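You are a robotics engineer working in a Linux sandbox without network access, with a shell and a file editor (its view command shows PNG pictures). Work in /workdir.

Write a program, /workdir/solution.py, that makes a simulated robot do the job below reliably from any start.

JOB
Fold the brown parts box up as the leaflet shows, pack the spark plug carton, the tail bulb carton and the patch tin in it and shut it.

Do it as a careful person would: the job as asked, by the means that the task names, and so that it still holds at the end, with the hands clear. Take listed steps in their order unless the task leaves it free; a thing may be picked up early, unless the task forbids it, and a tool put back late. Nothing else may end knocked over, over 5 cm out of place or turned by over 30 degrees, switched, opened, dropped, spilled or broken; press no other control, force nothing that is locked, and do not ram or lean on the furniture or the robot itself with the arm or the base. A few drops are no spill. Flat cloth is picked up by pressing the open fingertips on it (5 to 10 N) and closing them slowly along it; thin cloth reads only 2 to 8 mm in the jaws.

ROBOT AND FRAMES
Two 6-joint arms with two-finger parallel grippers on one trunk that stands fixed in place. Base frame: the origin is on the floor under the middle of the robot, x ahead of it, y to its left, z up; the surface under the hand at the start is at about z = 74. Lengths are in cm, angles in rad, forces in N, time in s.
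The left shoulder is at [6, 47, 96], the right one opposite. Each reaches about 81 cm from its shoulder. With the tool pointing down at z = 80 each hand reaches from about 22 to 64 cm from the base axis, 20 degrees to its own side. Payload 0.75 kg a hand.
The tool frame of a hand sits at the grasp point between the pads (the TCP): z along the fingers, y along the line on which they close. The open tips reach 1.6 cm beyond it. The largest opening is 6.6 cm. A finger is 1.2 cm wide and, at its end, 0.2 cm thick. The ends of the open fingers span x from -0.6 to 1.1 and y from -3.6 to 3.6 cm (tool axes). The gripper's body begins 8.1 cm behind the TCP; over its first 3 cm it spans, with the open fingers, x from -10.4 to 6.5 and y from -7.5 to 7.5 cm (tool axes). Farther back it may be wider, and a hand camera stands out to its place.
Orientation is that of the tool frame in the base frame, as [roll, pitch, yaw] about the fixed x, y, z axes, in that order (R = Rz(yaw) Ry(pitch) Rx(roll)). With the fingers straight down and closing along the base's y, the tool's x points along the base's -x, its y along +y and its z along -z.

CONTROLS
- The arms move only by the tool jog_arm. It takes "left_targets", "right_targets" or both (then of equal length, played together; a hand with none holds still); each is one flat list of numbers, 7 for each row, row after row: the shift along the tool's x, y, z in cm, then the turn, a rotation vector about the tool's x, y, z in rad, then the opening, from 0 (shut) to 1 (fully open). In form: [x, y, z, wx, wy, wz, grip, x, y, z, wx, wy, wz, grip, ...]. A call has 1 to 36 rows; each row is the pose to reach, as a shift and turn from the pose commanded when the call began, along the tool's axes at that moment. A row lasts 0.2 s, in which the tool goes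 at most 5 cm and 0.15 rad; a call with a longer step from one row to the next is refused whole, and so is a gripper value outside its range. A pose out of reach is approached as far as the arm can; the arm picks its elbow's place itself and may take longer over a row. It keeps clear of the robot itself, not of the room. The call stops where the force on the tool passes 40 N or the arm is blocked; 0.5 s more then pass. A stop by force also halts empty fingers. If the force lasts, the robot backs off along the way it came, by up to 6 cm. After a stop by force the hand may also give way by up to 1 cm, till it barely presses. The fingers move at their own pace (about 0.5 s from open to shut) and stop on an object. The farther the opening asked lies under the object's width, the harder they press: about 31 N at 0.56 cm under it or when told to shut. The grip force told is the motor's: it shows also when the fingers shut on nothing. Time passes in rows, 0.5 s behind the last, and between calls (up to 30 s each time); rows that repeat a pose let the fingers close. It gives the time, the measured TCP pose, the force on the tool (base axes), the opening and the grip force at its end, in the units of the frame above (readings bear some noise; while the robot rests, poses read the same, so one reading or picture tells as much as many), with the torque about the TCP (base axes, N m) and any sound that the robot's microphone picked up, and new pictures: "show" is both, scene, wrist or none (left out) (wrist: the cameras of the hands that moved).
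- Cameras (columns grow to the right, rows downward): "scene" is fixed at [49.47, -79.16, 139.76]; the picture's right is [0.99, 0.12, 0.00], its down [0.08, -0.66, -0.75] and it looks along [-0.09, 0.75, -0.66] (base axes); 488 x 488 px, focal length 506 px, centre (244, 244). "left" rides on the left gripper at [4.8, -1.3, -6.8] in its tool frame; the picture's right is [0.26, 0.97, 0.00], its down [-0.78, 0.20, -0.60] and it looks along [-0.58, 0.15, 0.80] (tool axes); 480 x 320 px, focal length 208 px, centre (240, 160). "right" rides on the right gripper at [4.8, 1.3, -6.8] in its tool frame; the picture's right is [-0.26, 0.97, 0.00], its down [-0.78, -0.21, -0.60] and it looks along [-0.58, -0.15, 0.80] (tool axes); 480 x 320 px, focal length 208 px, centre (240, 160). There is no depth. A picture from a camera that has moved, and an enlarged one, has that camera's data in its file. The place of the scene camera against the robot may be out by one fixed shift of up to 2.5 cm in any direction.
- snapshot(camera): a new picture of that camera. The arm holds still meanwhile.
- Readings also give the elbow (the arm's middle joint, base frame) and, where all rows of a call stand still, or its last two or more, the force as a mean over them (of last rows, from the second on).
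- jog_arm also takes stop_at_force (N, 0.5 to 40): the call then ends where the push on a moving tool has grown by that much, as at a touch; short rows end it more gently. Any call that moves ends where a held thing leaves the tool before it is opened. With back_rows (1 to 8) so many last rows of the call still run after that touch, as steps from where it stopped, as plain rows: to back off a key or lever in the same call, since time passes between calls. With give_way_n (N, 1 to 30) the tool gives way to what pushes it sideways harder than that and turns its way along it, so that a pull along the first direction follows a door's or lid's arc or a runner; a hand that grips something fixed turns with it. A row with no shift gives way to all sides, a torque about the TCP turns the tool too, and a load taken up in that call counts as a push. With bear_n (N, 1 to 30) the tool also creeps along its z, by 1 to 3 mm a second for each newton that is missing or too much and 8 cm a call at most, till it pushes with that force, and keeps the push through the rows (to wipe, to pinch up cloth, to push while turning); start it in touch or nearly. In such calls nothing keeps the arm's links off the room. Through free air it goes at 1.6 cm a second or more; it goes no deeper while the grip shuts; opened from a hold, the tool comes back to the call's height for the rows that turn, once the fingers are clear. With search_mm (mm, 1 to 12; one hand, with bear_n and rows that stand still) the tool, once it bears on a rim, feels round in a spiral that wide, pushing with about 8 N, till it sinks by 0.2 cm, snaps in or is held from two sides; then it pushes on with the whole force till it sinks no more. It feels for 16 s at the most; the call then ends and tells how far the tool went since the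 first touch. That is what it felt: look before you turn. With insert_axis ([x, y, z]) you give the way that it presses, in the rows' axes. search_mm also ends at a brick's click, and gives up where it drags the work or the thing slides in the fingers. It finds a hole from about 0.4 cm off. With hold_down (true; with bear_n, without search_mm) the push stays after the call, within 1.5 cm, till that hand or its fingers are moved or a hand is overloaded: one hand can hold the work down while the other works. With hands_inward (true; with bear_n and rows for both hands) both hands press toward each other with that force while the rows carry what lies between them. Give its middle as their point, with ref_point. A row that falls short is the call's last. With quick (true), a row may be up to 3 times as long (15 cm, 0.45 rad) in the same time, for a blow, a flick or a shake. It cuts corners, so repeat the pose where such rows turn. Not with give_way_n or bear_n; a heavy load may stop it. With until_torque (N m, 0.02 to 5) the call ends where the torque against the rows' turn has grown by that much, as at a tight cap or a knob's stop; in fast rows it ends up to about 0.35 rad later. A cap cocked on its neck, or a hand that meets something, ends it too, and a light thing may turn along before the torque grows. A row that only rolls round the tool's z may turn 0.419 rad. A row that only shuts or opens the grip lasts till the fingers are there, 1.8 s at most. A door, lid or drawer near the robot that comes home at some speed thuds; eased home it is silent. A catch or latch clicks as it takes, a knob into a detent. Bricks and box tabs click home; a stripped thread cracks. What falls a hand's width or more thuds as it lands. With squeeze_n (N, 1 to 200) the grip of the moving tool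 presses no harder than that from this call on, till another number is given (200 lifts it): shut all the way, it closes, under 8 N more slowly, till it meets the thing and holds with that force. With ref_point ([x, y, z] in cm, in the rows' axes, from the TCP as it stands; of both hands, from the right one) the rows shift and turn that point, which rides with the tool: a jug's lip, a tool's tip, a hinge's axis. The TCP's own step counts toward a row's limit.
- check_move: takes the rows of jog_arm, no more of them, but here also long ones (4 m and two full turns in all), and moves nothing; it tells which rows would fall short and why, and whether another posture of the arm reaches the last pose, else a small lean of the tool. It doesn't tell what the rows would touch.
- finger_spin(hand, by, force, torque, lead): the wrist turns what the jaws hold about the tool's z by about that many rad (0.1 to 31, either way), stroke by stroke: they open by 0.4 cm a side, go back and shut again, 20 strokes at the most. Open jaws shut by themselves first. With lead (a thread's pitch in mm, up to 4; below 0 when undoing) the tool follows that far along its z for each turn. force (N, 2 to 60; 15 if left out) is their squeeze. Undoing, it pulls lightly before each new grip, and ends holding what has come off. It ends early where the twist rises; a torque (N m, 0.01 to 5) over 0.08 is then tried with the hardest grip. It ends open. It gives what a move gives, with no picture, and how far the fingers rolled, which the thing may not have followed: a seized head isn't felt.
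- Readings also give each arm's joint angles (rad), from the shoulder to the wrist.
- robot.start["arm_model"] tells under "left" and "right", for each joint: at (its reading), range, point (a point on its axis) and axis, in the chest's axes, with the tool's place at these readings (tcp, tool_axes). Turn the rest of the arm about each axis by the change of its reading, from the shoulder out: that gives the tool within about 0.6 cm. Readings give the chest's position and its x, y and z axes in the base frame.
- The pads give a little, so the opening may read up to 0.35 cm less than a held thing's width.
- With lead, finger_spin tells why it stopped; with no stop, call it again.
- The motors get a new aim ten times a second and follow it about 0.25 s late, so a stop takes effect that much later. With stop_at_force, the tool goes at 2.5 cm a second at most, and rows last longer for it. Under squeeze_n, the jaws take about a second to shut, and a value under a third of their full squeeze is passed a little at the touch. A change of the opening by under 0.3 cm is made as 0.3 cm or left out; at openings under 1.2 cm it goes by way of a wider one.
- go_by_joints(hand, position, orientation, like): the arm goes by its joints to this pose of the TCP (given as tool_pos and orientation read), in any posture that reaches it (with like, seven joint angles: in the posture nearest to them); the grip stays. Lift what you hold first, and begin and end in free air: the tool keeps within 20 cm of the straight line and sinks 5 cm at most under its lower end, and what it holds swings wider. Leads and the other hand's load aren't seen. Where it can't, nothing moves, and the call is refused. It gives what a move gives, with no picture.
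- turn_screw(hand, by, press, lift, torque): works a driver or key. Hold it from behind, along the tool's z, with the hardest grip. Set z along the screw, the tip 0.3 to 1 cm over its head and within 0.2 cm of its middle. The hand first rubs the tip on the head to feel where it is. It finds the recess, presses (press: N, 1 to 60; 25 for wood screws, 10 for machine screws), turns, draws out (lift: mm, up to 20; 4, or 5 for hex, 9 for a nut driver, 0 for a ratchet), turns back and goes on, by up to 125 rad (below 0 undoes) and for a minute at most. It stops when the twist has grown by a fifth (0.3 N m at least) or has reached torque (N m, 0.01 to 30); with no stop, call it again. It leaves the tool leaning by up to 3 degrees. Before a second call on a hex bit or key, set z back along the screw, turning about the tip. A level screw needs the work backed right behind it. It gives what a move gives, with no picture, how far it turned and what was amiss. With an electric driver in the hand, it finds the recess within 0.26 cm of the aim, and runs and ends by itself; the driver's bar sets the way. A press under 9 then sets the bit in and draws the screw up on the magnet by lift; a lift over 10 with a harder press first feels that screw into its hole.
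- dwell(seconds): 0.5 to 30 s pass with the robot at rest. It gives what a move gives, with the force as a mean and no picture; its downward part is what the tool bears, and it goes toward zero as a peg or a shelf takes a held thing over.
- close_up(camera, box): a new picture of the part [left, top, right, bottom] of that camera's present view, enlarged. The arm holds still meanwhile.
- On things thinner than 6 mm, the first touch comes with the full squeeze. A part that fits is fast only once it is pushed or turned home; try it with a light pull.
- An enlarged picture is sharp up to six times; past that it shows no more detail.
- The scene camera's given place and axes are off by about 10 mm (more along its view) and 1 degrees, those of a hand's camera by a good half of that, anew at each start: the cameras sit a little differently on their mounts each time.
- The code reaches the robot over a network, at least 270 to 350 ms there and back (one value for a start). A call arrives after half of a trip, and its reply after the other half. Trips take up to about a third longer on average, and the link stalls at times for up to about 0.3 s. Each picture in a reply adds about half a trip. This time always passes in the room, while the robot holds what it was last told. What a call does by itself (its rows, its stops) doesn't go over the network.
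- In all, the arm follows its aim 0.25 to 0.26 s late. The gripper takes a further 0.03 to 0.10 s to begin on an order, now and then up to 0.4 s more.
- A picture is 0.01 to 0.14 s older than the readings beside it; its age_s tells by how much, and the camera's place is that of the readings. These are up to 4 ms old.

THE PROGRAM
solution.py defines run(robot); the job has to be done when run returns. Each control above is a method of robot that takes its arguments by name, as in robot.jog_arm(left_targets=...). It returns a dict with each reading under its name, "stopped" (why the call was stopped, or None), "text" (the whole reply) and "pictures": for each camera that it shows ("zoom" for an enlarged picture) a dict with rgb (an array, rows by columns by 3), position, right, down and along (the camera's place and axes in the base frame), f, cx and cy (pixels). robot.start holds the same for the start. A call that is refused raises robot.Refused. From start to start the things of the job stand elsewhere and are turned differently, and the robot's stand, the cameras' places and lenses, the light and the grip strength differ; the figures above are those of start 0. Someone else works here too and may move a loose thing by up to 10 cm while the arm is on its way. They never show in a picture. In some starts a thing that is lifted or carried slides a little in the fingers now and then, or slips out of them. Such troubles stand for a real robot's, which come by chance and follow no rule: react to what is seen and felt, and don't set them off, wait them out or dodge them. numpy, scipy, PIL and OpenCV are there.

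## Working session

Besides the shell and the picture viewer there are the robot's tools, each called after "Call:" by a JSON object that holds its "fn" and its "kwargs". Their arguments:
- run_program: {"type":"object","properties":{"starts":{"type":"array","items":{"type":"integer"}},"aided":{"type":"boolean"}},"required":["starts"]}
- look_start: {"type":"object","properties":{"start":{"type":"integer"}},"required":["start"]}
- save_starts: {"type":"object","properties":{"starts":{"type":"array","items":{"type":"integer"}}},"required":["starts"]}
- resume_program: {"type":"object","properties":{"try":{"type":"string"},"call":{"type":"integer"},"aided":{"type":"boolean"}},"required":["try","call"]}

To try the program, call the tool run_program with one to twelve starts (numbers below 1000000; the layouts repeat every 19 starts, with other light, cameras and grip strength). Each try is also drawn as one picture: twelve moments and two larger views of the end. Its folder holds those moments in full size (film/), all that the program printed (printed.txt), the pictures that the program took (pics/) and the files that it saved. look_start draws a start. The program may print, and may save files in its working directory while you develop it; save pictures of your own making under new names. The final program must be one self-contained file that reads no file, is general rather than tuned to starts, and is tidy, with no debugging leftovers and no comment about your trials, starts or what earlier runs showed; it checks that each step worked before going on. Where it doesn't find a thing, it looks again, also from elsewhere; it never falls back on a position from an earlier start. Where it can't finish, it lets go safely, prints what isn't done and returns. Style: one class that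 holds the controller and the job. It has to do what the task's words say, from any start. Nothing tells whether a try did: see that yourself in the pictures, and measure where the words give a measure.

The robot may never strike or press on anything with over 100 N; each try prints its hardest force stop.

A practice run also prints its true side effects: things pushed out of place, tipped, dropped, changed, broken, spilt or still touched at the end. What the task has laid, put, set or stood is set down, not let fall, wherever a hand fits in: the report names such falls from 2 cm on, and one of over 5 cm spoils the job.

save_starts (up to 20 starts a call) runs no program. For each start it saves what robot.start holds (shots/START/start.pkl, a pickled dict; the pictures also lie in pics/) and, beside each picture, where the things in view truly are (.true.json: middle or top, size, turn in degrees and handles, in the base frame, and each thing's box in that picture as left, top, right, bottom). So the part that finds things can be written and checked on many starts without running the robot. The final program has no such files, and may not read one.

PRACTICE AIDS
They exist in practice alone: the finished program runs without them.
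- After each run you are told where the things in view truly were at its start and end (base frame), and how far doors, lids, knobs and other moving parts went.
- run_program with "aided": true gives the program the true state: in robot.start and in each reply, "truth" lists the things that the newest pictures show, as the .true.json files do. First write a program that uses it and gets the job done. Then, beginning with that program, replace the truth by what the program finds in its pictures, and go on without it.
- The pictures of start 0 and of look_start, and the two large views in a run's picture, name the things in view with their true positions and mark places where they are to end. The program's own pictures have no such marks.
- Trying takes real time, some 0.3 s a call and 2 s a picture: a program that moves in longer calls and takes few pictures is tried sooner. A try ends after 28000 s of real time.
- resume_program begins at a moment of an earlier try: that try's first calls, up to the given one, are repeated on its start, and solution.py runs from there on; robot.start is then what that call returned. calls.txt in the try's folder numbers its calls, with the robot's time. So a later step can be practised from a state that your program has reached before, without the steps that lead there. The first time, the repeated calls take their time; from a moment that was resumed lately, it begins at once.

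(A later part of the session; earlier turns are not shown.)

```bash
cd /workdir; cat src/c_motion.py; cat src/g_hand.py
```

```text
class BoxJob:
    """Drives the two arms through the job."""

    def __init__(self, robot):
        self.robot, self.reply = robot, robot.start
        self.clicks = 0
        self.scene_error = np.zeros(6)
        self.scene_picture = robot.start["pictures"].get("scene")
        self.pose, self.folds = vec(43, 5, 180), dict.fromkeys(PANELS, 0.0)
        self.places = {}
        self.take_arms(mirrored=False)

    # ------------------------------------------------------------------------------------------ readings

    def take_arms(self, mirrored):
        """Assigns the arm on the side of the box's front wall and the arm on the side of its lid."""
        self.mirror = vec(1, -1 if mirrored else 1, 1)
        self.arms = self.front_arm, self.lid_arm = [
            Record(name=name, side=side, shoulder=vec(6, 47 * side, 96), offsets=np.zeros(6), eye=np.zeros(6),
                   trim=np.zeros(6), heading=np.zeros(6), toe=TIP, width=OPEN)
            for name, side in zip(("right", "left") if mirrored else ("left", "right"), (1, -1))]
        for arm in self.arms:
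            self.resync(arm)
            self.aim_at_rest(arm)

    def call(self, control, **arguments):
        reply = getattr(self.robot, control)(**arguments)
        if "left_joint angles" in reply:
            self.reply = reply
        self.clicks += sum(line.count("click") for line in reply["text"].splitlines() if "heard" in line)
        return reply

    def joints(self, arm):
        """The joint angles as read."""
        angles = vec(*self.reply[arm.name + "_joint angles"])[[0, 1, 3, 4, 5, 6]]
        return angles * (vec(-1, 1, 1, -1, 1, -1) if arm.side > 0 else 1)

    def measured(self, arm):
        return links(arm.shoulder, self.joints(arm) + arm.offsets)

    def opening(self, arm):
        return self.reply[arm.name + "_width"]

    def other(self, arm):
        return self.lid_arm if arm is self.front_arm else self.front_arm

    def box_rot(self):
        return about_z(rad(self.pose[2]))

    def from_box(self, *point):
        return vec(*self.pose[:2], TABLE) + self.box_rot() @ point

    def to_box(self, point):
        return (point - vec(*self.pose[:2], TABLE)) @ self.box_rot()

    # -------------------------------------------------------------------------------------------- motion

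    def resync(self, arm):
        """Takes the pose that the arm rests in as the one it was last told."""
        q = self.joints(arm)
        told = links(arm.shoulder, q - JOINT_SAG * own_weight(links(arm.shoulder, q)))
        arm.told = Way(*shifted((told.pos, told.rot), arm.trim), arm.width)

    def aim_at_rest(self, arm):
        now = self.measured(arm)
        arm.aim, arm.last = Way(now.pos, now.rot, arm.width, np.zeros(3)), self.joints(arm) + arm.offsets

    def command(self, arm, q, force, width):
        """The pose to tell so that the soft arm comes to the posture q and pushes with the force."""
        now = links(arm.shoulder, q)
        weight = own_weight(now)
        push = np.cross(now.axes, now.pos + now.rot @ arm.toe - now.points) @ force / 100
        q = q + push / JOINT_STIFFNESS
        arm.heading, arm.last = np.clip(arm.heading + (q - arm.last) / .002, -1, 1), q
        drag = arm.heading * (JOINT_DRAG + JOINT_DRAG_LOADED * abs(weight - push))
        told = links(arm.shoulder, q - arm.offsets + drag - JOINT_SAG * weight)
        return Way(*shifted((told.pos, told.rot), arm.trim), width)

    def rows(self, arm, ways, step, turn):
        """Commands that lead through the ways, in steps of at most step (cm) and turn (rad)."""
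        start, path = arm.aim, []
        for way in ways:
            end = Way(*(old if new is None else new for old, new in zip(start, way)))
            spin = turn_between(start.rot, end.rot)
            count = max(norm(end.pos - start.pos) / step, norm(spin) / turn, norm(end.force - start.force) / 4)
            for part in np.linspace(0, 1, max(1, int(np.ceil(count))) + 1)[1:]:
                q = posture(arm.shoulder, start.pos + (end.pos - start.pos) * part, start.rot @ rotation(spin * part))
                if q is None:
                    raise Miss("a place is out of reach")
                path.append((q, start.force + (end.force - start.force) * part, end.width))
            start = end
        arm.aim = start
        return [self.command(arm, *point) for point in path]

    def send(self, plans, rest=1, **options):
        """Plays the commands of one or both arms, given as pairs of arm and rows."""
        arms = [arm for arm, _ in plans]
        queue = [[rows[min(index, len(rows) - 1)] for _, rows in plans]
                 for index in range(max(len(rows) for _, rows in plans) + rest)]
        while queue:
            path, last = [], [arm.told for arm in arms]
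            while queue and len(path) < 36:
                spins = [turn_between(old.rot, new.rot) for old, new in zip(last, queue[0])]
                parts = int(max(max(norm(new.pos - old.pos) / 4.5, norm(spin) / .145)
                                for old, new, spin in zip(last, queue[0], spins))) + 1
                last = queue.pop(0) if parts == 1 else [
                    Way(old.pos + (new.pos - old.pos) / parts, old.rot @ rotation(spin / parts), old.width)
                    for old, new, spin in zip(last, queue[0], spins)]
                path.append(last)
            for arm, rows in zip(arms, zip(*path)):
                options[arm.name + "_targets"] = [float(value) for row in rows for value in (
                    *((row.pos - arm.told.pos) @ arm.told.rot * self.mirror),
                    *(turn_between(arm.told.rot, row.rot) * self.mirror * self.mirror[1]),
                    np.clip(row.width / OPEN, 0, 1))]
                arm.told, arm.width = rows[-1], rows[-1].width
            stopped = self.call("jog_arm", **options)["stopped"]
            if stopped:
                for arm in arms:
                    self.resync(arm)
                if "held thing" not in stopped:
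                    for arm in arms:
                        self.aim_at_rest(arm)
                    raise Miss("the hand was stopped")
                queue[:0] = path[int(re.search(r"row (\d+)", stopped).group(1)) - 1:]

    def move(self, arm, *ways, step=2.5, turn=.11, **options):
        self.send([(arm, self.rows(arm, ways, step, turn))], **options)

    def move_both(self, ways, step=2.5, turn=.11, **options):
        self.send([(arm, self.rows(arm, own, step, turn)) for arm, own in zip(self.arms, ways)], **options)

    def settle(self, arm):
        """Trims away what the arm, in free air, still lacks of its aim."""
        for _ in range(2):
            now = self.measured(arm)
            error = np.r_[arm.aim.pos - now.pos, now.rot @ turn_between(now.rot, arm.aim.rot)]
            if norm(error[:3]) < .15 and norm(error[3:]) < .012:
                return
            arm.trim += error * vec(.75, .75, .75, .5, .5, .5)
            q = posture(arm.shoulder, arm.aim.pos, arm.aim.rot)
            arm.last = q - .75 * (q - self.joints(arm) - arm.offsets)
            self.send([(arm, [self.command(arm, q, np.zeros(3), arm.width)])])

    def swing(self, arm, way, height):
        """Ways that rise to a height over the table, swing by the joints to the way's end and sink to it."""
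        ends = [Way(vec(*end.pos[:2], max(end.pos[2], TABLE + height + TIP[2])), end.rot) for end in (arm.aim, way)]
        first, last = (posture(arm.shoulder, end.pos, end.rot) for end in ends)
        if first is None or last is None:
            raise Miss("a place is out of reach")
        fine = [links(arm.shoulder, q) for q in np.linspace(first, last, 61)]
        for now, level in zip(fine, np.linspace(ends[0].pos[2], ends[1].pos[2], 61)):
            now.pos[2] = max(now.pos[2], level)
        effort = np.cumsum([0] + [max(norm(b.pos - a.pos) / 3.2, norm(turn_between(a.rot, b.rot)) / .12)
                                  for a, b in zip(fine, fine[1:])])
        picks = np.searchsorted(effort, np.linspace(0, effort[-1], int(effort[-1]) + 2)[1:-1])
        return [Way(force=np.zeros(3)), ends[0], *(Way(fine[i].pos, fine[i].rot, way.width) for i in picks), ends[1], way]

    def travel(self, arm, way, height=9.0):
        self.move(arm, *self.swing(arm, way, height), step=4, turn=.14)

    def rest_way(self, arm, higher=0):
        return Way(vec(27, 46 * arm.side, 98 + higher), tool_rot(0, 10), OPEN)

    def park(self, arm, height=9.0):
        if norm(arm.aim.pos - self.rest_way(arm).pos) > 1:
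            self.travel(arm, self.rest_way(arm), height)

    def way(self, arm, point, rot, width=None, force=(0, 0, 0), toe=TIP):
        """The way that brings a point of the tool to a point of the box frame, pushing with a force in its axes."""
        arm.toe = toe
        return Way(self.from_box(*point) - rot @ toe, rot, width, self.box_rot() @ force)

    def leaning(self, arm, points, heading=None):
        """The most upright orientation, leaning away from the shoulder, in which the arm reaches points with ease."""
        away = bearing(np.mean(points, 0) - arm.shoulder)
        heading = away if heading is None else heading
        for lean in range(8, 50, 4):
            rot = tool_rot(heading, *polar(lean, away - heading))
            if all(at_ease(arm.shoulder, point - rot @ TIP, rot) for point in points):
                return rot
        raise Miss("a place is out of reach")

    # ------------------------------------------------------------------------------- holding and moving

    def hold(self, arm, x, y, rot, press=10, toe=TIP, z=BOARD, width=0):
        """Presses the fingertips down on the box at a point of its frame."""
        self.travel(arm, self.way(arm, (x, y, 8), rot, width, toe=toe))
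        self.move(arm, self.way(arm, (x, y, z + 1), rot, toe=toe))
        self.settle(arm)
        self.move(arm, *(self.way(arm, (x, y, z), rot, force=(0, 0, -push), toe=toe) for push in (0, press)),
                  step=.5, rest=2)

    def lift_off(self, arm, height=8):
        self.move(arm, Way(force=np.zeros(3)), Way(arm.aim.pos + height * UP))

    def let_go(self, arm, width=2.5, back=5):
        self.move(arm, Way(width=width, force=np.zeros(3)), rest=2)
        self.move(arm, Way(arm.aim.pos - back * arm.aim.rot[:, 2]))

    def carried(self, way, pose):
        """Where a way comes to if it rides with the box to a pose."""
        turn = about_z(rad(pose[2] - self.pose[2]))
        return Way(vec(*pose[:2], 0) + turn @ (way.pos - vec(*self.pose[:2], 0)), turn @ way.rot)

    def drag(self, goal, press=6):
        """Draws the box, with its lid laid out flat, to a pose under two pressing fingertips."""
        for _ in range(5):
            change = vec(*(goal - self.pose)[:2], wrapped(goal[2] - self.pose[2]))
            if norm(change[:2]) < 1.5 and abs(change[2]) < 4:
                return
            plans = []
            for arm, y in zip(self.arms, (-1, 22)):
                x = min(range(-4, 5, 2), key=lambda x: abs(self.from_box(x, y, 0)[0] - 38))
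                start = Way(self.from_box(x, y, BOARD), np.eye(3))
                path = [self.carried(start, self.pose + change * part).pos for part in np.linspace(0, 1, 9)]
                rot = self.leaning(arm, path, 0)
                self.hold(arm, x, y, rot, press, HEEL)
                plans.append([Way(end - rot @ HEEL, force=press * (TABLE_FRICTION * (end - start) / norm(end - start) - UP))
                              for start, end in zip(path, path[1:])])
            self.move_both(plans, step=5, rest=3)
            self.move_both([[Way(force=-press * UP), Way(force=np.zeros(3)), Way(arm.aim.pos + 10 * UP, width=OPEN)] for arm in self.arms])
            self.pose = self.pose + change
            self.look(self.front_arm)
        raise Miss("the box could not be drawn into place")

    # ------------------------------------------------------------------------------ working on one crease

    def crease_plane(self, arm, name, hinge, outward, heading, tilt=8, length=0):
        """The upright plane across a panel's crease in which a hand works, leaning by the tilt towards the heading.
        The hinge and both directions are given in the box frame."""
        return Record(arm=arm, name=name, hinge=vec(*hinge, 0), outward=vec(*polar(1, outward), 0), heading=heading,
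                      sense=np.sign(wrapped(outward - heading)), tilt=tilt, length=length)

    def in_plane(self, plane, toe, out, up, roll, span, press=0, width=None):
        """The way that puts a toe (INNER, OUTER or their MIDDLE) out from the crease and up from the table.
        The roll raises the outer finger; the toes lie a span apart, which is also asked of the jaws unless a width is."""
        return self.way(plane.arm, plane.hinge + plane.outward * out + UP * up,
                        tool_rot(self.pose[2] + plane.heading, plane.tilt, roll * plane.sense),
                        span if width is None else width, (0, 0, -press),
                        vec(.85 if plane.tilt > 0 else -.15, toe * plane.sense * span / 2, TIP[2]))

    def work(self, plane, toe, *rows, **options):
        self.move(plane.arm, *(self.in_plane(plane, toe, *row) for row in rows), **options)

    def toe_at(self, plane, toe):
        """Where a toe is: out from the crease and up from the table."""
        arm, now = plane.arm, self.measured(plane.arm)
        offset = self.to_box(now.pos + now.rot @ vec(arm.toe[0], toe * plane.sense * self.opening(arm) / 2, TIP[2]))
        return vec((offset - plane.hinge) @ plane.outward, offset[2] - plane.hinge[2])

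    def outer_share(self, plane):
        """The part of the push on the table that the outer toe bears."""
        arm = plane.arm
        torque = vec(*self.reply[arm.name + "_ft_torque"]) * self.mirror * self.mirror[1]
        torque = 100 * torque @ self.box_rot() @ np.cross(plane.outward, UP)
        return .5 + torque / max(self.reply[arm.name + "_force"][2], 5) / max(self.opening(arm), 3)

    def straddle(self, plane, press):
        """Presses the inner toe on the board inside a crease and brings the outer finger against the panel's edge."""
        edge = polar(plane.length, self.folds[plane.name])
        middle, roll = max(edge[0] + .4 + edge[1] / 8, OPEN + .2 - plane.length) - OPEN / 2, -deg(BOARD / OPEN)
        self.work(plane, MIDDLE, (middle, edge[1] + 1.2, roll, OPEN))
        self.settle(plane.arm)
        self.work(plane, MIDDLE, *((middle, up, roll, OPEN) for up in (1, .5, .15)), (middle, .15, roll, OPEN, press),
                  step=1.2, rest=2)
        if edge[1] < .6:
            for _ in range(5):
                share = self.outer_share(plane)
                if .15 < share < .6:
                    break
                roll += -.8 if share <= .15 else .5
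                self.work(plane, MIDDLE, (middle, .15, roll, OPEN, press), rest=2)
            plane.hinge[2] += self.toe_at(plane, OUTER)[1] + .08
            self.work(plane, MIDDLE, (middle + .1, .15, roll, OPEN - .7, press), rest=3, squeeze_n=15)
        else:
            self.work(plane, INNER, (middle - OPEN / 2, BOARD, 0, OPEN - .9, press), rest=3, squeeze_n=12)
        return edge[1]

    def bend(self, plane, goal, top=38, squeeze=12, press=20):
        """Bends a panel towards the goal and returns the angle that it should have reached. The hand rolls about its
        inner toe while the outer finger takes the edge along; a panel that stands steeply enough is then pushed on
        by closing the jaws."""
        high = self.straddle(plane, press)
        out, length = self.toe_at(plane, INNER)[0], plane.length

        def row(roll, angle, bite):
            slant = rad(angle - roll)
            span = (length * np.cos(slant) + .15 - out * np.cos(rad(roll)) if angle - roll < 90
                    else (.15 - out * np.sin(rad(angle))) / np.sin(slant))
            return out, BOARD, roll, min(OPEN, span - min(bite, 0)), press * (1 - roll / 240), span - bite

        path = [(roll, roll + deg(np.arcsin(min(.9, (high - out * np.sin(rad(roll))) / length))), .8)
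                for roll in np.linspace(0, top, 13)]
        if path[-1][1] > top + 55 and goal > top + 80:
            most = top + deg(np.arccos((.35 + out * np.cos(rad(top))) / length))
            path += [(top, angle, .1) for angle in np.linspace(top + 80, min(goal, most), 6)]
        path = [point for point in path if point[1] <= goal]
        self.work(plane, INNER, *(row(*point) for point in path), turn=.06, rest=2, squeeze_n=squeeze)
        self.call("dwell", seconds=4)
        self.work(plane, INNER, *(row(roll, angle, -.5) for roll, angle, _ in path[::-1]), (out, BOARD, 0, OPEN, press),
                  (out, BOARD, 0, OPEN), (out, 1, 0, OPEN), (out, 8, 0, OPEN))
        return path[-1][1]

    def crease(self, plane, station, least, goal, **options):
        """Bends a panel again and again, with the box at a station, until it stands at the least angle by itself."""
        reached = 0
        for _ in range(12):
            self.drag(station)
            self.park(self.other(plane.arm))
            self.travel(plane.arm, self.in_plane(plane, MIDDLE, 2, 8, 0, OPEN), 7.5)
            if self.look(plane.arm, plane.name) > 2:
                continue
            lack = least - self.folds[plane.name]
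            if lack <= 0:
                return
            if reached > goal - 3:
                goal = min(goal + min(lack + 3, 8) / SET, 168)
            reached = self.bend(plane, goal, **options)
        raise Miss(f"the {plane.name} does not stay up")

    def pinching(self, arm):
        return .12 < self.opening(arm) < .6
```

```bash
cd /workdir; cat src/h_job.py; cat src/f_look.py; cat dev/h.py; cat dev/x2.py dev/x3.py; cat tools/mk.sh
```

```text
    # ------------------------------------------------------------------------------------------- the job

    def fold_sides(self):
        for name, sign, pose, tilt in (("near side", 1, vec(45, 7, 180), 15), ("far side", -1, vec(38.5, 11, 180), 5)):
            self.crease(self.crease_plane(self.front_arm, name, (SIDE * sign, -3), 90 - 90 * sign, 90, tilt, WALL), pose, 81, 146)

    def fold_ear(self, arm, hand, end):
        """Turns an ear in about its upright crease, beyond square."""
        across, along = (1 if hand == "near" else -1), (1 if end == "back" else -1)
        name, lean = f"{hand} {end} ear", 3 / np.tan(rad(self.folds[f"{hand} side"]))

        def outward(angle):
            return vec(-across * np.sin(rad(angle)), along * np.cos(rad(angle)), 0)

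        sense = np.sign(self.box_rot() @ outward(80) @ (self.from_box(9 * across, 7 * along, 0) - arm.shoulder))

        def way(angle, width=0, up=3.2, aside=0):
            rot = tool_rot(self.pose[2] + bearing(sense * outward(angle)))
            return self.way(arm, vec(across * (SIDE + .1 + aside), along * 7.3, up) + 3.6 * outward(angle), rot, width)

        self.travel(arm, way(0, 3.5, 8, lean), 8)
        self.settle(arm)
        self.move(arm, way(0, 3.5, 3, lean))
        self.move(arm, way(0, 0, 3, lean), rest=2, squeeze_n=12)
        self.move(arm, *(way(angle) for angle in np.linspace(15, 152, 10)), turn=.14, rest=2)
        self.call("dwell", seconds=4)
        held = self.pinching(arm)
        self.move(arm, *(way(angle) for angle in np.linspace(137, 95, 4)), turn=.14)
        self.move(arm, way(95, 3), way(95, 3), way(95, 3, 9))
        self.folds[name] = 90
        if not held:
            raise Miss(f"the {name} slipped")

    def fold_ears(self):
        self.drag(MIDDLE_STATION)
        for arm, end, held in ((self.front_arm, "front", 20), (self.lid_arm, "back", -15)):
            holder = self.other(arm)
            self.hold(holder, 0, held, self.leaning(holder, [self.from_box(0, held, 0)]), toe=HEEL)
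            for hand in ("near", "far"):
                self.look(arm)
                self.fold_ear(arm, hand, end)
            self.lift_off(holder)
        self.park(self.lid_arm)
        self.look(self.front_arm)


    def raise_front(self, plane):
        """Gets a fingertip under the lifted edge of the front and pushes the whole front upright once."""
        arm, holder = self.arms
        self.work(plane, OUTER, (11.8, 4, -5, OPEN), (12.5, 2, -45, 3.5))
        self.hold(holder, 0, 1, tool_rot(self.pose[2] + 180, 5, 30), 12)
        self.settle(arm)
        if self.folds["front"] < 25:
            self.work(plane, OUTER, (11.8, .5, -42, 3.5), (9.7, .5, -42, 3.5), step=.7)
            self.work(plane, OUTER, *((*polar(9.2, angle) + (0, .15), -45, 3.5)
                                      for angle in (*range(10, 91, 10), 97, 97, 97, 80, 65, 50, 38)), (13, 4, -48, 3.5), step=1.2)

    def roll_over(self, plane):
        """Folds the inner wall over the ears and pinches it home. Tells whether its tabs have caught."""
        def toes(inner, outer):
            return (*inner, bearing(vec(*outer) - inner), norm(vec(*outer) - inner))

        arm, holder = self.arms
        clicks = self.clicks
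        self.work(plane, INNER, toes((8.8, 6.2), (12.5, 2.1)))
        self.work(plane, INNER, toes((4.6, 6.9), (8.3, 2.8)), toes((1.3, 7.5), (5, 3.4)), toes((-1.2, 8), (2.5, 3.9)),
                  toes((-2.85, 8.1), (.6, 4.1)), step=1)
        self.work(plane, INNER, toes((-3.7, 6.75), (.5, 3.6)), toes((-3.9, 5.45), (.5, 3.3)), toes((-3.7, 3.8), (.5, 2.8)),
                  step=.7, turn=.07)
        self.lift_off(holder, 10)
        self.park(holder)
        self.work(plane, INNER, toes((-4.1, 2.7), (.4, 2.3)), toes((-3.5, 1.6), (.4, 1.5)), toes((-2.5, .9), (.4, .9)),
                  step=.7, turn=.07)
        self.work(plane, MIDDLE, (-.7, .8, 0, 2), rest=3, squeeze_n=200)
        self.work(plane, MIDDLE, (-.33, .85, 0, 1, 0, 0), rest=3)
        for rock in (5, 7, 9, 11):
            self.work(plane, MIDDLE, *((-.33, .85, roll, 1, 0, 0) for roll in (-rock, -rock, 4, 4, 0)), rest=2)
            if self.opening(arm) < 1:
                break
        home = self.opening(arm) < 1 or self.clicks > clicks + 1
        self.let_go(arm, 3, 8)
        return home

    def fold_front(self):
        """Stands the front wall up, rolls the inner wall over the ears and presses its tabs into the floor."""
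        arm = self.front_arm
        edge = self.crease_plane(arm, "inner", (0, -13.3), -90, 180, 8, 5.05)
        plane = self.crease_plane(arm, "front", (-.4, -FRONT), -90, 180, 2)
        for _ in range(4):
            if self.folds["front"] < 25:
                self.crease(edge, MIDDLE_STATION, 11, 50, top=40, squeeze=4)
            self.raise_front(plane)
            self.look(arm, "front")
            if self.folds["front"] < 25:
                self.lift_off(self.lid_arm)
                self.move(arm, Way(arm.aim.pos + 8 * UP))
                continue
            home = self.roll_over(plane)
            self.folds.update({"front": 90, "top": 85, "inner": 95} if home else {"front": 55, "top": 55, "inner": 35})
            self.look(arm, "front")
            if home and self.folds["front"] > 80:
                self.hold(arm, 0, -7, tool_rot(self.pose[2] + 90), 18, z=5.5, width=4)
                self.lift_off(arm, 4)
                self.folds.update({"top": 90, "inner": 90})
                return
        raise Miss("the front wall does not lock")

    def fold_wings(self):
        arm = self.lid_arm
        for name, sign, tilt in (("near wing", 1, 4), ("far wing", -1, -4)):
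            self.crease(self.crease_plane(arm, name, (9.2 * sign, 21.5), 90 - 90 * sign, -90, tilt, 4.27), LID_STATION, 91, 160)
    # ------------------------------------------------------------------------------------ finding the box

    def fit_box(self, views, pose, sought):
        """Fits the box to views, starting from a pose; the sought folds may stand at any angle."""
        folds = dict(self.folds)
        for name in sought:
            folds[name] = max(range(0, 141, 7), key=lambda angle: sum(
                agreement(view, pose, {**folds, name: angle}, np.zeros((1, 3)))[0] for view in views))
        loose = {name: 6.0 for name, panel in PANELS.items()
                 if name in sought or folds[name] > 3 or ("ear" in name and folds[panel.parent] > 60)}
        cameras = [vec(.04, .04, .04, .002, .002, .002) if view.arm else vec(.2, .2, .2, .001, .001, .001) for view in views]
        return align(views, pose, folds, (vec(2, 2, 5), loose, cameras), (1.4, .8, .4, .25))

    def look(self, arm=None, *sought):
        """Finds the box anew, with the scene camera and with a hand's camera."""
        views = [self.scene_view(self.from_box(0, 5, 3))] + [self.hand_view(arm) for arm in [arm] if arm]
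        fit = self.fit_box(views, self.pose, ())
        if fit.share < .7:
            views += [self.scene_view(), *(self.hand_view(other) for other in self.arms if other is not arm)]
            far = self.fit_box(views[:2], search(views, self.pose, self.folds, 12, 30), ())
            fit = max(fit, far, key=lambda one: one.matched)
        if sought:
            fit = self.fit_box(views[:2], fit.pose, sought)
        if fit.share < .4:
            raise Miss("the box is not seen")
        moved = norm(fit.pose[:2] - self.pose[:2])
        self.pose, self.folds = fit.pose, fit.folds
        return moved

    # --------------------------------------------------------------------------------- finding the things

    def spot(self, name, view, floor=0.0, worst=.36):
        """The pose of a thing in a view, or None."""
        misfit, place = min(fit_thing(view, THINGS[name], floor), key=lambda fit: fit[0], default=(worst, None))
        return place if misfit < worst else None

    def survey(self):
        """Views of the table, first as the arms stand and then from other places."""
        yield self.scene_view()
        for x, y, heading in ((27, 46, 0), (30, 25, 0), (38, 35, -35), (30, 30, 40)):
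            for arm in self.arms:
                self.travel(arm, Way(vec(x, y * arm.side, 98), tool_rot(heading * arm.side, 5), OPEN), 20)
                yield self.hand_view(arm)
            yield self.scene_view()

    def locate(self, *names):
        """Looks for things until each of them has been seen."""
        missing = [name for name in names if self.places.get(name) is None]
        if missing:
            for view in self.survey():
                self.places.update({name: self.spot(name, view, worst=.3) for name in missing})
                missing = [name for name in missing if self.places[name] is None]
                if not missing:
                    break
            else:
                raise Miss(f"the {missing[0]} was not found")
            for arm in self.arms:
                self.park(arm, 20)

    # --------------------------------------------------------------------------------- carrying the things

    def plan_carry(self, name, goals, most_roll):
        """The arm, the grasp and the set-down that take a thing to one of the goals (x, y, floor, heading)."""
        place = self.places[name]
        arm = self.front_arm if place[1] > 0 else self.lid_arm
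        rolls = sorted(range(-most_roll, most_roll + 1, 6), key=abs)
        for roll in rolls:
            for x, y, floor, heading in goals:
                for tilt in (10, 5, 15, 0, 20, 25, -5, 30, -10):
                    for start, end in ((a, b) for a in (place[2], place[2] + 180) for b in (heading, heading + 180)):
                        ends = [Way(vec(*where, TABLE + low + GRIP_HEIGHT) - rot @ TIP, rot) for where, low, rot in (
                            (place[:2], 0, tool_rot(start, tilt, roll)), ((x, y), floor, tool_rot(end, tilt, roll)))]
                        if all(at_ease(arm.shoulder, way.pos + up * UP, way.rot) for way in ends for up in (0, 7)):
                            return Record(arm=arm, grasp=ends[0], goal=ends[1])
        return None

    def carry(self, name, goals, height, most_roll=0):
        """Picks a thing up and sets it down at one of the goals. Tells whether it got there in the fingers."""
        breadth = THINGS[name].size[1]
        for _ in range(4):
            self.locate(name)
            expected, plan = self.places[name], self.plan_carry(name, goals, most_roll)
            if plan is None:
                return False
            arm, opening = plan.arm, min(OPEN, breadth + 2.6)
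            self.park(self.other(arm))
            self.travel(arm, Way(plan.grasp.pos + 7 * UP, plan.grasp.rot, OPEN))
            self.settle(arm)
            place = self.places[name] = self.spot(name, self.hand_view(arm))
            if place is not None and norm(place[:2] - expected[:2]) < 2 and abs(wrapped(place[2] - expected[2], 180)) < 20:
                plan = self.plan_carry(name, goals, most_roll)
                if plan is not None and norm(turn_between(arm.aim.rot, plan.grasp.rot)) < .5:
                    break
        else:
            return False
        self.move(arm, Way(plan.grasp.pos + 2.6 * UP, plan.grasp.rot, opening))
        self.settle(arm)
        self.move(arm, plan.grasp, step=1)
        self.move(arm, Way(width=0), rest=3, squeeze_n=7)
        held = abs(self.opening(arm) - breadth) < .6
        if held:
            self.move(arm, Way(plan.grasp.pos + height * UP), Way(plan.goal.pos + height * UP, plan.goal.rot), step=2)
            held = abs(self.opening(arm) - breadth) < .6
        self.places[name] = None
        if held:
            self.settle(arm)
            self.move(arm, Way(plan.goal.pos + UP), Way(plan.goal.pos - .1 * UP), step=.8, rest=2)
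            tip = plan.goal.pos + plan.goal.rot @ TIP
            self.places[name] = vec(*tip[:2], bearing(plan.goal.rot[:, 1]) + 90)
        self.move(arm, Way(width=breadth + .9), rest=3)
        self.move(arm, Way(vec(*arm.aim.pos[:2], TABLE + 10)), step=1.5)
        return held

    def put_aside(self, name):
        """Takes a thing to a free spot beside the place where the box is folded."""
        for _ in range(4):
            self.locate(name)
            side = np.sign(self.places[name][1])
            others = [place for other, place in self.places.items() if other != name and place is not None]
            spots = [vec(x, y * side) for y in (47, 50, 44) for x in (44, 50, 38, 54, 35)]
            goals = [(*spot, 0, 0) for spot in spots if all(norm(spot - place[:2]) > 9.5 for place in others)]
            if self.carry(name, goals, 3.3, most_roll=30):
                return
        raise Miss(f"the {name} could not be put aside")

    def clear_table(self):
        self.locate(*THINGS)
        for name in sorted(THINGS, key=lambda name: -abs(self.places[name][1])):
            self.locate(name)
            if -40 < self.places[name][1] < 42:
                self.put_aside(name)



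# ======================================================================== practice harness
import pickle, os, sys, time, traceback
np.set_printoptions(precision=2, suppress=True, linewidth=220)
import types; sys.modules['solmod']=types.ModuleType('solmod'); sys.modules['solmod'].Way=Way; Way.__module__='solmod'
TNAME={'front':'front wall','top':'wall top','inner':'inner wall','back':'back wall','lid':'lid','flap':'lid flap'}
class Dev(BoxJob):
    def __init__(s,robot):
        s.n=0; s.truth={}; s.log=[]; s.note(robot.start); super().__init__(robot)
    def note(s,r):
        s.seen={x['name'].replace('brown parts ','').replace('box ',''):x for x in r.get('truth') or []}; s.truth.update(s.seen)
    def call(s,control,**k):
        s.n+=1; r=super().call(control,**k); s.note(r)
        if r.get('stopped'): print(s.n,'STOPPED',r['stopped'][:70])
        for l in r['text'].split('\n'):
            if 'heard' in l or 'short' in l: print(s.n,'NOTE',l[:120])
        return r
    def true_pose(s):
        b=s.truth['box']; m=s.mirror[1]
        return vec(b['centre'][0],b['centre'][1]*m,(b['yaw'] if m>0 else 180-b['yaw'])%360)
    def tname(s,n):
        if n in TNAME: return TNAME[n]
        if ' ' not in n or 'tab' in n: return None
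        h,p=n.split(' ',1); return ('right ' if (h=='near')==(s.mirror[1]>0) else 'left ')+{'wing':'lid wing'}.get(p,p)
    def true_folds(s): return {n:s.truth.get(s.tname(n),{}).get('now',0.) for n in PANELS}
    def ang(s):
        sh=lambda n:''.join(w[0] for w in n.split()) if ' ' in n else n
        return ' '.join(f"{sh(n)}={a:.0f}" for n,a in s.true_folds().items() if abs(a)>1.5)
    def state(s): return {k:v for k,v in s.__dict__.items() if k not in('robot','log','lastfit')}
    def save(s,name):
        pickle.dump(s.state(),open(name+'.pkl','wb')); print('saved',name,'at call',s.n)
    def load(s,f): s.__dict__.update(pickle.load(open(f,'rb')))
    def diag(s):
        if 'box' not in s.seen: return s.ang()
        e=s.true_pose(); return f"{s.ang()} box({e[0]:.1f},{e[1]:.1f},{e[2]:.0f})t{s.truth['box']['tilt']}"
    def say(s,*a): print(f"{s.n:3d}",*a)
    def look(s,arm=None,*sought):
        if s.keep: s.kept=[]
        r=super().look(arm,*sought); t=s.true_folds(); e=s.pose-s.true_pose(); e[2]=wrapped(e[2])
        s.say('look',sought,'moved %.1f'%r,'pose',s.pose.round(1),'err',e.round(2),'share %.2f'%s.lastfit.share,' '.join(f"{''.join(w[0] for w in n.split()) if ' ' in n else n}={s.folds[n]:.0f}/{t[n]:.0f}" for n in PANELS if s.folds[n]>3 or t[n]>3)); return r
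    keep=False
    def fit_box(s,*a):
        s.lastfit=super().fit_box(*a); return s.lastfit
    def work(s,plane,toe,*rows,**k):
        super().work(plane,toe,*rows,**k)
        if s.verbose: a=plane.arm; s.say('   ',np.array(rows[-1][:4],float),'in',s.toe_at(plane,-1),'out',s.toe_at(plane,1),'w',s.opening(a),'sh %.1f'%s.outer_share(plane),'F',(vec(*s.reply[a.name+'_force'])*s.mirror@s.box_rot()).round().astype(int),s.diag())
    verbose=True
    def carry(s,name,*a,**k):
        r=super().carry(name,*a,**k); t=s.truth[name]; s.say('carry',name,r,s.places[name],'true',t['centre'],t['yaw'],t['tilt']); return r
    def spot(s,name,view,*a,**k):
        r=super().spot(name,view,*a,**k); t=s.truth.get(name); m=s.mirror[1]
        if t: s.say('  spot',name,view.arm and view.arm.name,r if r is None else (r.round(1),(r[:2]-vec(t['centre'][0],t['centre'][1]*m)).round(2),round(wrapped(r[2]-t['yaw']*m,180))))
        return r
    def zoom(s,*p,r=20): s.scene_view(s.from_box(*(p or (0,4,4))),r)
    def steps(s,names):
        for n in names.split():
            s.say('== ',n,'t=%.0f'%s.reply['clock'])
            try: getattr(s,n)()
            except (Miss,s.robot.Refused) as e:
                traceback.print_exc(file=sys.stdout,limit=-3); s.say('FAILED',n,e,s.diag()); s.zoom(r=30); return False
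            s.say('done',n,s.diag()); s.save(n)
        return True
def resumed(robot,run,name):
    d=Dev(robot); d.load(f'/workdir/runs/{run}/{name}.pkl'); return d
def run(robot):
    Dev(robot).steps('find_blank calibrate clear_table fold_sides fold_ears')
def run(robot):
    d=resumed(robot,'075_start11','fold_ears'); d.steps('fold_front')
#!/bin/bash
# mk.sh [experiment]: build solution.py from src/, with the practice harness if an experiment is named
cd /workdir; cat src/*.py > solution.py
if [ -n "$1" ]; then cat dev/h.py dev/$1.py >> solution.py; fi
python3 -c "import ast;ast.parse(open('solution.py').read())"
```

```bash
cd /workdir; cat src/b_sight.py src/d_vision.py src/e_setup.py
```

```text
# ----------------------------------------------------------------------------------------------- pictures

# hue: OpenCV range; vivid: least saturation and chroma; slot: X in the box
Thing = namedtuple("Thing", "size hue vivid slot")
THINGS = {
    "patch tin": Thing(vec(7.5, 4.6, 2.0), (50, 88), (25, 12), 4.3),
    "tail bulb carton": Thing(vec(5.8, 2.8, 2.6), (98, 125), (45, 22), -5.0),
    "spark plug carton": Thing(vec(8.5, 2.4, 2.4), (17, 34), (155, 22), -.8),
}
GRIP_HEIGHT = 1.0                                            # of the fingertips over a thing's underside


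def estimate(residuals, spread, start=None, weight=1.0, rounds=3):
    """Robust Gauss-Newton fit of values expected within spread of zero. Returns them and their information."""
    values = np.zeros(len(spread)) if start is None else start
    for _ in range(rounds):
        misses = residuals(values)
        slopes = np.array([residuals(values + step) - misses for step in np.diag(spread * 1e-4)]) * 1e4
        weighted = slopes * weight / (1 + misses ** 2)
        information = weighted @ slopes.T + np.eye(len(spread))
        values = values - spread * np.linalg.solve(information, weighted @ misses + values / spread)
    return values, information / np.outer(spread, spread)


def shifted(camera, error):
    return camera[0] + error[:3], rotation(error[3:]) @ camera[1]


def project(view, camera, points):
    """The pixels and depths of points."""
    seen = (points - camera[0]) @ camera[1]
    return seen[..., :2] / np.maximum(seen[..., 2:], .5) * view.focus + view.centre, seen[..., 2]


def sight_lines(view, camera, pixels):
    """The direction through each pixel, per unit of depth."""
    return np.c_[(pixels - view.centre) / view.focus, np.ones(len(pixels))] @ camera[1].T


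def look_up(image, pixels, outside=0):
    """The values of a one-channel image at a table of pixels."""
    return cv2.remap(image, pixels.astype("f4"), None, cv2.INTER_LINEAR, borderValue=outside)


def placed(frames, panels, points, moved=True):
    return np.einsum("nij,nj->ni", frames[0][panels], points) + frames[1][panels] * moved


def hits_board(frames, origin, lines):
    """Which of the lines from the origin meet a panel."""
    hit = np.zeros(len(lines), bool)
    for panel, rot, shift in zip(PANELS.values(), *frames):
        start, ways = (origin - shift) @ rot, lines @ rot
        edges = np.roll(panel.outline, -1, 0) - panel.outline
        normals = edges[:, ::-1] * (1, -1) / norm(edges, axis=1)[:, None]
        normals = np.r_[np.c_[normals, np.zeros(len(edges))], [UP, -UP]]
        limits = np.r_[(normals[:-2, :2] * panel.outline).sum(1), BOARD, 0]
        rates = ways @ normals.T + 1e-12
        reach = (limits - normals @ start) / rates
        hit |= np.where(rates < 0, reach, 0).max(1) < np.where(rates > 0, reach, np.inf).min(1)
    return hit


def silhouette(view, camera, frames):
    """The rim samples that bound the box in a picture, with their pixels, normals and pixels per cm."""
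    points = placed(frames, RIM.panel, RIM.point)
    pixels, depths = project(view, camera, points)
    index = np.flatnonzero((depths > 4) & (pixels > 2).all(1) & (pixels < vec(*view.tint.shape[::-1]) - 3).all(1))
    points, pixels, scale = points[index], pixels[index], view.focus / depths[index]
    along = project(view, camera, points + .02 * placed(frames, RIM.panel[index], RIM.along[index], False))[0] - pixels
    outward = RIM.outward[index] + np.outer(RIM.point[index, 2] / BOARD * 2 - 1, UP)
    outward = project(view, camera, points + .02 * placed(frames, RIM.panel[index], outward, False))[0] - pixels
    normals = along[:, ::-1] * (1, -1) / (norm(along, axis=1)[:, None] + 1e-9)
    normals *= np.sign((normals * outward).sum(1))[:, None]
    free = norm(along, axis=1) > .005 * scale
    for gap in (.02, .45):
        free &= ~hits_board(frames, camera[0], sight_lines(view, camera, pixels + normals * gap * scale[:, None]))
    return Record(index=index[free], pixels=pixels[free], normals=normals[free], scale=scale[free],
                  points=points[free])


def find_edges(view, camera, frames, reach):
    """The edges of brown board in a picture, within reach (cm) of where the silhouette is expected."""
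    rim = silhouette(view, camera, frames)
    if not len(rim.index):
        return Record(index=rim.index, pixels=rim.pixels, normals=rim.normals, scale=rim.scale, visible=0)
    radius = np.clip(reach * rim.scale, 2.5, 30)[:, None]
    steps = np.arange(-np.ceil(radius.max()) - 3, radius.max() + 3.1, .5)
    line = rim.pixels[:, None] + rim.normals[:, None] * steps[:, None]
    tint, brown, hidden = look_up(view.tint, line), look_up(view.brown, line), look_up(view.hidden, line, 1)
    steps = steps[6:-6]
    fall = np.maximum(tint[:, 4:-8] - tint[:, 8:-4], 0) * (brown[:, :-12] > .5) * (brown[:, 12:] < .5)
    best = (fall * np.exp(-.5 * (steps / radius) ** 2) * (abs(steps) <= radius)).argmax(1)
    weights = (fall * (abs(steps - steps[best, None]) <= 1)) ** 2
    offsets = weights @ steps / (weights.sum(1) + 1e-9)
    rows = np.arange(len(best))
    found = (fall[rows, best] > .15 * view.contrast) & (np.maximum(hidden[rows, best], hidden[rows, best + 12]) < .1)
    return Record(index=rim.index[found], pixels=(rim.pixels + rim.normals * offsets[:, None])[found],
                  normals=rim.normals[found], scale=rim.scale[found],
                  visible=(hidden[:, len(steps) // 2:len(steps) // 2 + 13].max(1) < .1).sum())


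def align(views, pose, folds, spreads, reaches):
    """Fits the box's pose, some of its folds and the cameras' errors to the edges in the views.
    spreads: those of the pose, of the folds by name, and of each view's camera."""
    pose_spread, fold_spreads, camera_spreads = spreads
    first = 3 + len(fold_spreads)
    spread = np.concatenate([pose_spread, list(fold_spreads.values()), *camera_spreads])

    def state(values):
        changed = {name: folds[name] + change for name, change in zip(fold_spreads, values[3:])}
        cameras = [shifted(view.camera, error) for view, error in zip(views, values[first:].reshape(-1, 6))]
        return pose + values[:3], {**folds, **changed}, cameras

    def misses(values):
        *box, cameras = state(values)
        frames = panel_frames(*box)
        return np.concatenate([
            ((project(view, camera, placed(frames, RIM.panel[found.index], RIM.point[found.index]))[0] - found.pixels)
             * found.normals).sum(1) / (.4 + found.scale * max(.04, reach / 5))
            for view, camera, found in zip(views, cameras, edges)])

    values = np.zeros(len(spread))
    for reach in reaches:
        *box, cameras = state(values)
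        edges = [find_edges(view, camera, panel_frames(*box), reach) for view, camera in zip(views, cameras)]
        values, information = estimate(misses, spread, values, weight=.2)
    matched = (abs(misses(values)) < 2).sum()
    pose, folds, cameras = state(values)
    doubt = np.sqrt(np.diag(np.linalg.inv(information)))
    return Record(pose=pose, folds=folds, cameras=cameras, matched=matched, information=information,
                  share=matched / max(1, sum(found.visible for found in edges)),
                  doubt=doubt[:3], fold_doubt=dict(zip(fold_spreads, doubt[3:])))


def agreement(view, pose, folds, shifts):
    """For each shift of the box, how many points on both sides of its silhouette agree with the picture."""
    rim = silhouette(view, view.camera, panel_frames(pose, folds))
    some = slice(None, None, len(rim.index) // 150 + 1)
    across = np.c_[rim.normals[some], np.zeros(len(rim.index[some]))] @ view.camera[1].T
    score = np.zeros(len(shifts))
    for side in (-1, 1) if len(across) else ():
        pixels, depths = project(view, view.camera, rim.points[some] + .6 * side * across + shifts[:, None])
        score -= side * (look_up(view.evidence, pixels) * (depths > 2)).sum(1) * some.step
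    return score


def search(views, pose, folds, span, turn):
    """The pose within span (cm) and turn (degrees) at which the box's silhouette fits the views best."""
    for spacing in (1.5, .5):
        grid, turns = (step * np.arange(-(most // step), most // step + 1)
                       for most, step in ((span, spacing), (turn, 3 * spacing)))
        shifts = np.array([(x, y, 0) for x in grid for y in grid])
        scores = np.array([sum(agreement(view, pose + angle * UP, folds, shifts) for view in views) for angle in turns])
        angle, shift = np.unravel_index(scores.argmax(), scores.shape)
        pose, span, turn = pose + shifts[shift] + turns[angle] * UP, 1.5, 4.5
    return pose


def fit_thing(view, thing, floor):
    """Fits the thing's shape to each patch of its colour in a view. Returns pairs of misfit (cm) and pose."""
    hue, saturation, _ = cv2.split(cv2.cvtColor(view.balanced, cv2.COLOR_RGB2HSV))
    mask = ((thing.hue[0] <= hue) & (hue <= thing.hue[1]) & (saturation > thing.vivid[0])
            & (np.ptp(view.balanced, 2) > thing.vivid[1]))
    count, labels = cv2.connectedComponents(cv2.dilate(mask.astype("u1"), np.ones((7, 7), "u1")))
    corners = np.array([(x, y, z) for x in (-.5, .5) for y in (-.5, .5) for z in (0, 1)]) * thing.size
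    ways = np.array([polar(1, angle) for angle in range(0, 360, 10)])
    found = []
    for label in range(1, count):
        patch = np.argwhere((labels == label) & mask)[:, ::-1].astype(float)
        line = sight_lines(view, view.camera, patch.mean(0)[None])[0]
        depth = (TABLE + floor + thing.size[2] / 2 - view.camera[0][2]) / min(line[2], -1e-3)
        middle, scale = view.camera[0] + line * depth, view.focus / depth
        if len(patch) < .5 * thing.size[1] * thing.size[2] * scale ** 2 or not (20 < middle[0] < 80 and abs(middle[1]) < 65):
            continue
        farthest = patch[(patch @ ways.T).argmax(0)]
        covered = look_up(view.hidden, (farthest + 3 * ways)[None], 1)[0] > .5

        def misses(values):
            points = corners @ about_z(rad(heading + values[2])).T + vec(*(middle[:2] + values[:2]), TABLE + floor)
            gaps = (project(view, view.camera, points)[0] @ ways.T).max(0) - (farthest * ways).sum(1) + values[3]
            return np.where(covered & (gaps > 0), 0, gaps) / (1 + .1 * scale)

        fits = []
        for heading in (0, 45, 90, 135):
            values = estimate(misses, vec(3, 3, 30, .4), rounds=8)[0]
            fits.append((abs(misses(values)).mean() * (1 / scale + .1) + .3 * covered.mean() + .2 / scale,
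                         vec(*(middle[:2] + values[:2]), heading + values[2])))
        found.append(min(fits, key=lambda fit: fit[0]))
    return found


class Miss(Exception):
    """A step did not come off."""


# turn from the blank's bearing, distance beyond it, height, spin, tilt, roll
SWEEP = ((0, -12, 22, 0, 15, 0), (8, -4, 15, 55, 10, 0), (4, -4, 13, 60, 5, 30), (0, 0, 12, 10, 35, 0),
         (-6, 0, 15, -50, 15, 0), (-4, 0, 13, -55, 5, -30), (0, -8, 11, 5, 5, 0), (0, -4, 20, 0, 10, 0))


    # -------------------------------------------------------------------------------------------- vision

    def body(self, arm):
        """Spheres that cover an arm."""
        now, half = self.measured(arm), self.opening(arm) / 2
        tool = [((0, 0, -20), (0, 0, -11), 4), ((0, -7, -9.5), (0, 7, -9.5), 2.2), ((-8, 0, -11), (3, 0, -11), 2.5),
                ((-8, 0, -11), (-9, 0, -12), 4), ((5, 0, -8), (4, 0, -10), 1.8),
                ((.3, half, 1), (0, half + 1.5, -8), 1.2),
                ((.3, -half, 1), (0, -half - 1.5, -8), 1.2)]
        bars = [(arm.shoulder - 12 * UP, arm.shoulder, 7), (arm.shoulder, now.crook, 4), (now.crook, now.elbow, 4.5),
                (now.elbow, now.wrist, 4), *((now.pos + now.rot @ a, now.pos + now.rot @ b, r) for a, b, r in tool)]
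        return np.array([(*point, radius) for start, end, radius in bars
                         for point in np.linspace(start, end, int(1.5 * norm(end - start) / radius) + 2)])

    def camera_of(self, view, errors=None):
        """Where a view was taken from, given the arm's joint offsets and eye error, or the scene camera's error."""
        if view.arm is None:
            return shifted(view.given, self.scene_error if errors is None else errors)
        errors = np.r_[view.arm.offsets, view.arm.eye] if errors is None else errors
        read, true = links(view.arm.shoulder, view.joints), links(view.arm.shoulder, view.joints + errors[:6])
        place, axes = shifted(((view.given[0] - read.pos) @ read.rot, read.rot.T @ view.given[1]), errors[6:])
        return true.pos + true.rot @ place, true.rot @ axes

    def view_of(self, picture, arm=None):
        """A picture with its camera and with what it shows of brown board."""
        axes = Rotation.from_matrix(np.stack([picture["right"], picture["down"], picture["along"]], 1)).as_matrix()
        view = Record(arm=arm, joints=arm and self.joints(arm), focus=picture["f"],
                      centre=vec(picture["cx"], picture["cy"]) - .5,
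                      given=(self.mirror * picture["position"], self.mirror[:, None] * axes))
        view.camera = self.camera_of(view)
        rgb = cv2.GaussianBlur(picture["rgb"].astype("f4"), (0, 0), .7)
        hidden = np.zeros(rgb.shape[:2], "u1")
        spheres = np.concatenate([self.body(other) for other in self.arms])
        for (pixel, depth), radius in zip(zip(*project(view, view.camera, spheres[:, :3])), spheres[:, 3]):
            if depth > 2 * radius + 1:
                cv2.circle(hidden, tuple(int(value) for value in pixel), int(radius * view.focus / depth), 1, -1)
        warmth = (rgb[..., 0] - rgb[..., 2]) / (rgb[..., 0] + rgb[..., 2] + 20)
        plain = (abs(warmth) < .1) & (rgb.mean(2) > 45) & (rgb.mean(2) < 160) & (hidden == 0)
        grey = np.median(rgb[plain], 0) if plain.sum() > 500 else vec(90, 90, 90)
        rgb *= (grey.mean() / grey).astype("f4")
        view.balanced = np.clip(rgb, 0, 255).astype("u1")
        view.tint = rgb[..., 0] - rgb[..., 2]
        warmth = view.tint / (rgb[..., 0] + rgb[..., 2] + 20)
        brown = (warmth > .11) & (rgb[..., 0] > rgb[..., 1]) & (warmth < .5) & (view.tint > 22)
        dark = cv2.morphologyEx(((rgb.max(2) < .55 * grey.mean()) & ~brown).astype("u1"), cv2.MORPH_OPEN,
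                                np.ones((7, 7), "u1"))
        hidden |= cv2.dilate(dark, np.ones((5, 5), "u1"))
        view.brown, view.hidden = brown.astype("f4"), hidden.astype("f4")
        view.contrast = np.median(view.tint[brown]) if brown.any() else 50
        view.evidence = cv2.GaussianBlur(np.where(brown, 1, view.hidden - 1).astype("f4"), (0, 0), 2)
        return view

    def hand_view(self, arm):
        return self.view_of(self.call("snapshot", camera=arm.name)["pictures"][arm.name], arm)

    def scene_view(self, around=None, radius=30):
        """A new picture of the scene camera, enlarged around a point if one is given."""
        if around is None:
            self.scene_picture = self.call("snapshot", camera="scene")["pictures"]["scene"]
            return self.view_of(self.scene_picture)
        whole = self.view_of(self.scene_picture)
        pixel, depth = project(whole, whole.camera, around)
        size = vec(*whole.tint.shape[::-1])
        half = int(min(radius * whole.focus / depth, size.min() / 2))
        middle = np.clip(pixel, half, size - half).astype(int)
        box = [int(value) for value in (*(middle - half), *(middle + half))]
        return self.view_of(self.call("close_up", camera="scene", box=box)["pictures"]["zoom"])

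    # --------------------------------------------------------------------------------------- calibration

    def find_blank(self):
        """Finds the flat blank in the scene picture and assigns the arms to its ends."""
        for attempt in range(3):
            self.move_both([self.swing(arm, self.rest_way(arm, 6 * attempt), 9) for arm in self.arms], step=4, turn=.14)
            self.pose = search([self.scene_view()], vec(43, 5, 180), self.folds, 24, 180)
            seen = self.sighting(self.scene_view(self.from_box(0, 6, 0)))
            if seen.good:
                break
        else:
            raise Miss("the flat box was not found")
        if abs(wrapped(self.pose[2])) < 90:
            self.pose = vec(self.pose[0], -self.pose[1], 180 - self.pose[2])
            self.take_arms(mirrored=True)
        self.pose[2] %= 360

    def sweep_ways(self, arm):
        """Varied poses from which the hand's camera sees the flat blank."""
        middle = self.from_box(0, 4 - 9 * arm.side, 0) - arm.shoulder
        for turn, distance, height, spin, tilt, roll in SWEEP:
            heading = bearing(middle) + turn * arm.side
            rot = tool_rot(heading + spin * arm.side, tilt, roll * arm.side)
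            for reach in min(norm(middle[:2]), 56) + distance - np.arange(0, 20, 2):
                pos = vec(*(arm.shoulder[:2] + polar(reach, heading)), TABLE + height)
                q = posture(arm.shoulder, pos, rot)
                if q is not None and q[2] > .9 and q[4] > .35 and pos[0] < 52:
                    yield Way(pos, rot, OPEN)
                    break

    def sighting(self, view):
        """Where a view's camera stands against the flat blank, and the weights of that finding."""
        pose = search([view], self.pose, self.folds, 7.5, 9)
        fit = align([view], pose, self.folds, (np.full(3, 1e-3), {}, [vec(3, 3, 3, .15, .15, .15)]),
                    (2, 1.2, .7, .4, .2, .2))
        doubt = np.linalg.inv(fit.information)[3:, 3:] + np.diag(vec(.06, .06, .06, .002, .002, .002) ** 2)
        return Record(view=view, pose=pose, camera=fit.cameras[0], good=fit.share > .75 and fit.matched > 30,
                      weights=np.linalg.cholesky(np.linalg.inv(doubt)).T)

    def fingertip_misses(self, views):
        """A function of an arm's errors: by how many pixels its open fingertips miss their outline in its views."""
        view, arm = views[0], views[0].arm
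        brightest = np.max([other.balanced.max(2) for other in views], 0)
        dark = np.argwhere(brightest < .5 * np.median(brightest))[:, ::-1]

        def finger(side, errors):
            now = links(arm.shoulder, view.joints + errors[:6])
            points = np.array([(-.15, 3.3, TIP[2]), (.85, 3.3, TIP[2]), (.35, 4, -1)]) * (1, side, 1)
            return project(view, self.camera_of(view, errors), now.pos + points @ now.rot.T)[0]

        tips = []
        for side in (-1, 1):
            *corners, root = finger(side, np.zeros(12))
            tip = np.mean(corners, 0)
            ways = np.array([polar(1, bearing(tip - root) + angle) for angle in (-40, -20, 0, 20, 40)])
            near = dark[norm(dark - tip, axis=1) < 45]
            if len(near) > 100:
                tips.append((side, ways, (near @ ways.T).max(0) + .7))
        return lambda errors: [(finger(side, errors)[:2] @ ways.T).max(0) - outline for side, ways, outline in tips]

    def fit_errors(self, sightings):
        """Fits the blank's pose and the errors of the joints and the cameras to the sightings."""
        hand = np.r_[np.full(6, .045), .4, .4, .5, .008, .008, .008]
        spread = np.r_[5, 5, 8, 1.5, 1.5, 1.5, .015, .015, .015, hand, hand]
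        share = {None: slice(3, 9), self.front_arm.name: slice(9, 21), self.lid_arm.name: slice(21, 33)}
        fingers = {arm.name: self.fingertip_misses([seen.view for seen in sightings if seen.view.arm is arm])
                   for arm in self.arms}

        def misses(values):
            pose = self.pose + values[:3]
            result = [miss / 3 for name, tips in fingers.items() for miss in tips(values[share[name]])]
            for seen in sightings:
                place, axes = self.camera_of(seen.view, values[share[seen.view.arm and seen.view.arm.name]])
                turn = about_z(rad(seen.pose[2] - pose[2]))
                place = turn @ (place - vec(*pose[:2], 0)) + vec(*seen.pose[:2], 0)
                spin = turn_between(np.eye(3), turn @ axes @ seen.camera[1].T)
                result.append(seen.weights @ np.r_[place - seen.camera[0], spin] / 2)
            return np.concatenate(result)

        values = estimate(misses, spread, weight=4, rounds=12)[0]
        self.pose, self.scene_error = self.pose + values[:3], values[share[None]]
        for arm in self.arms:
            arm.offsets, arm.eye = values[share[arm.name]].reshape(2, 6)
            self.aim_at_rest(arm)

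    def calibrate(self):
        """Looks at the flat blank from many poses, to learn where the hands and the cameras truly are."""
        sightings = [self.sighting(self.scene_view(self.from_box(0, 6, 0)))]
        for arm in self.arms:
            for attempt in range(2):
                for way in self.sweep_ways(arm):
                    self.travel(arm, way._replace(pos=way.pos + 4 * attempt * UP))
                    sightings.append(self.sighting(self.hand_view(arm)))
                if sum(seen.good for seen in sightings if seen.view.arm is arm) > 3:
                    break
            else:
                raise Miss("a hand's camera does not make out the flat box")
            self.park(arm)
        self.fit_errors([seen for seen in sightings if seen.good])
```

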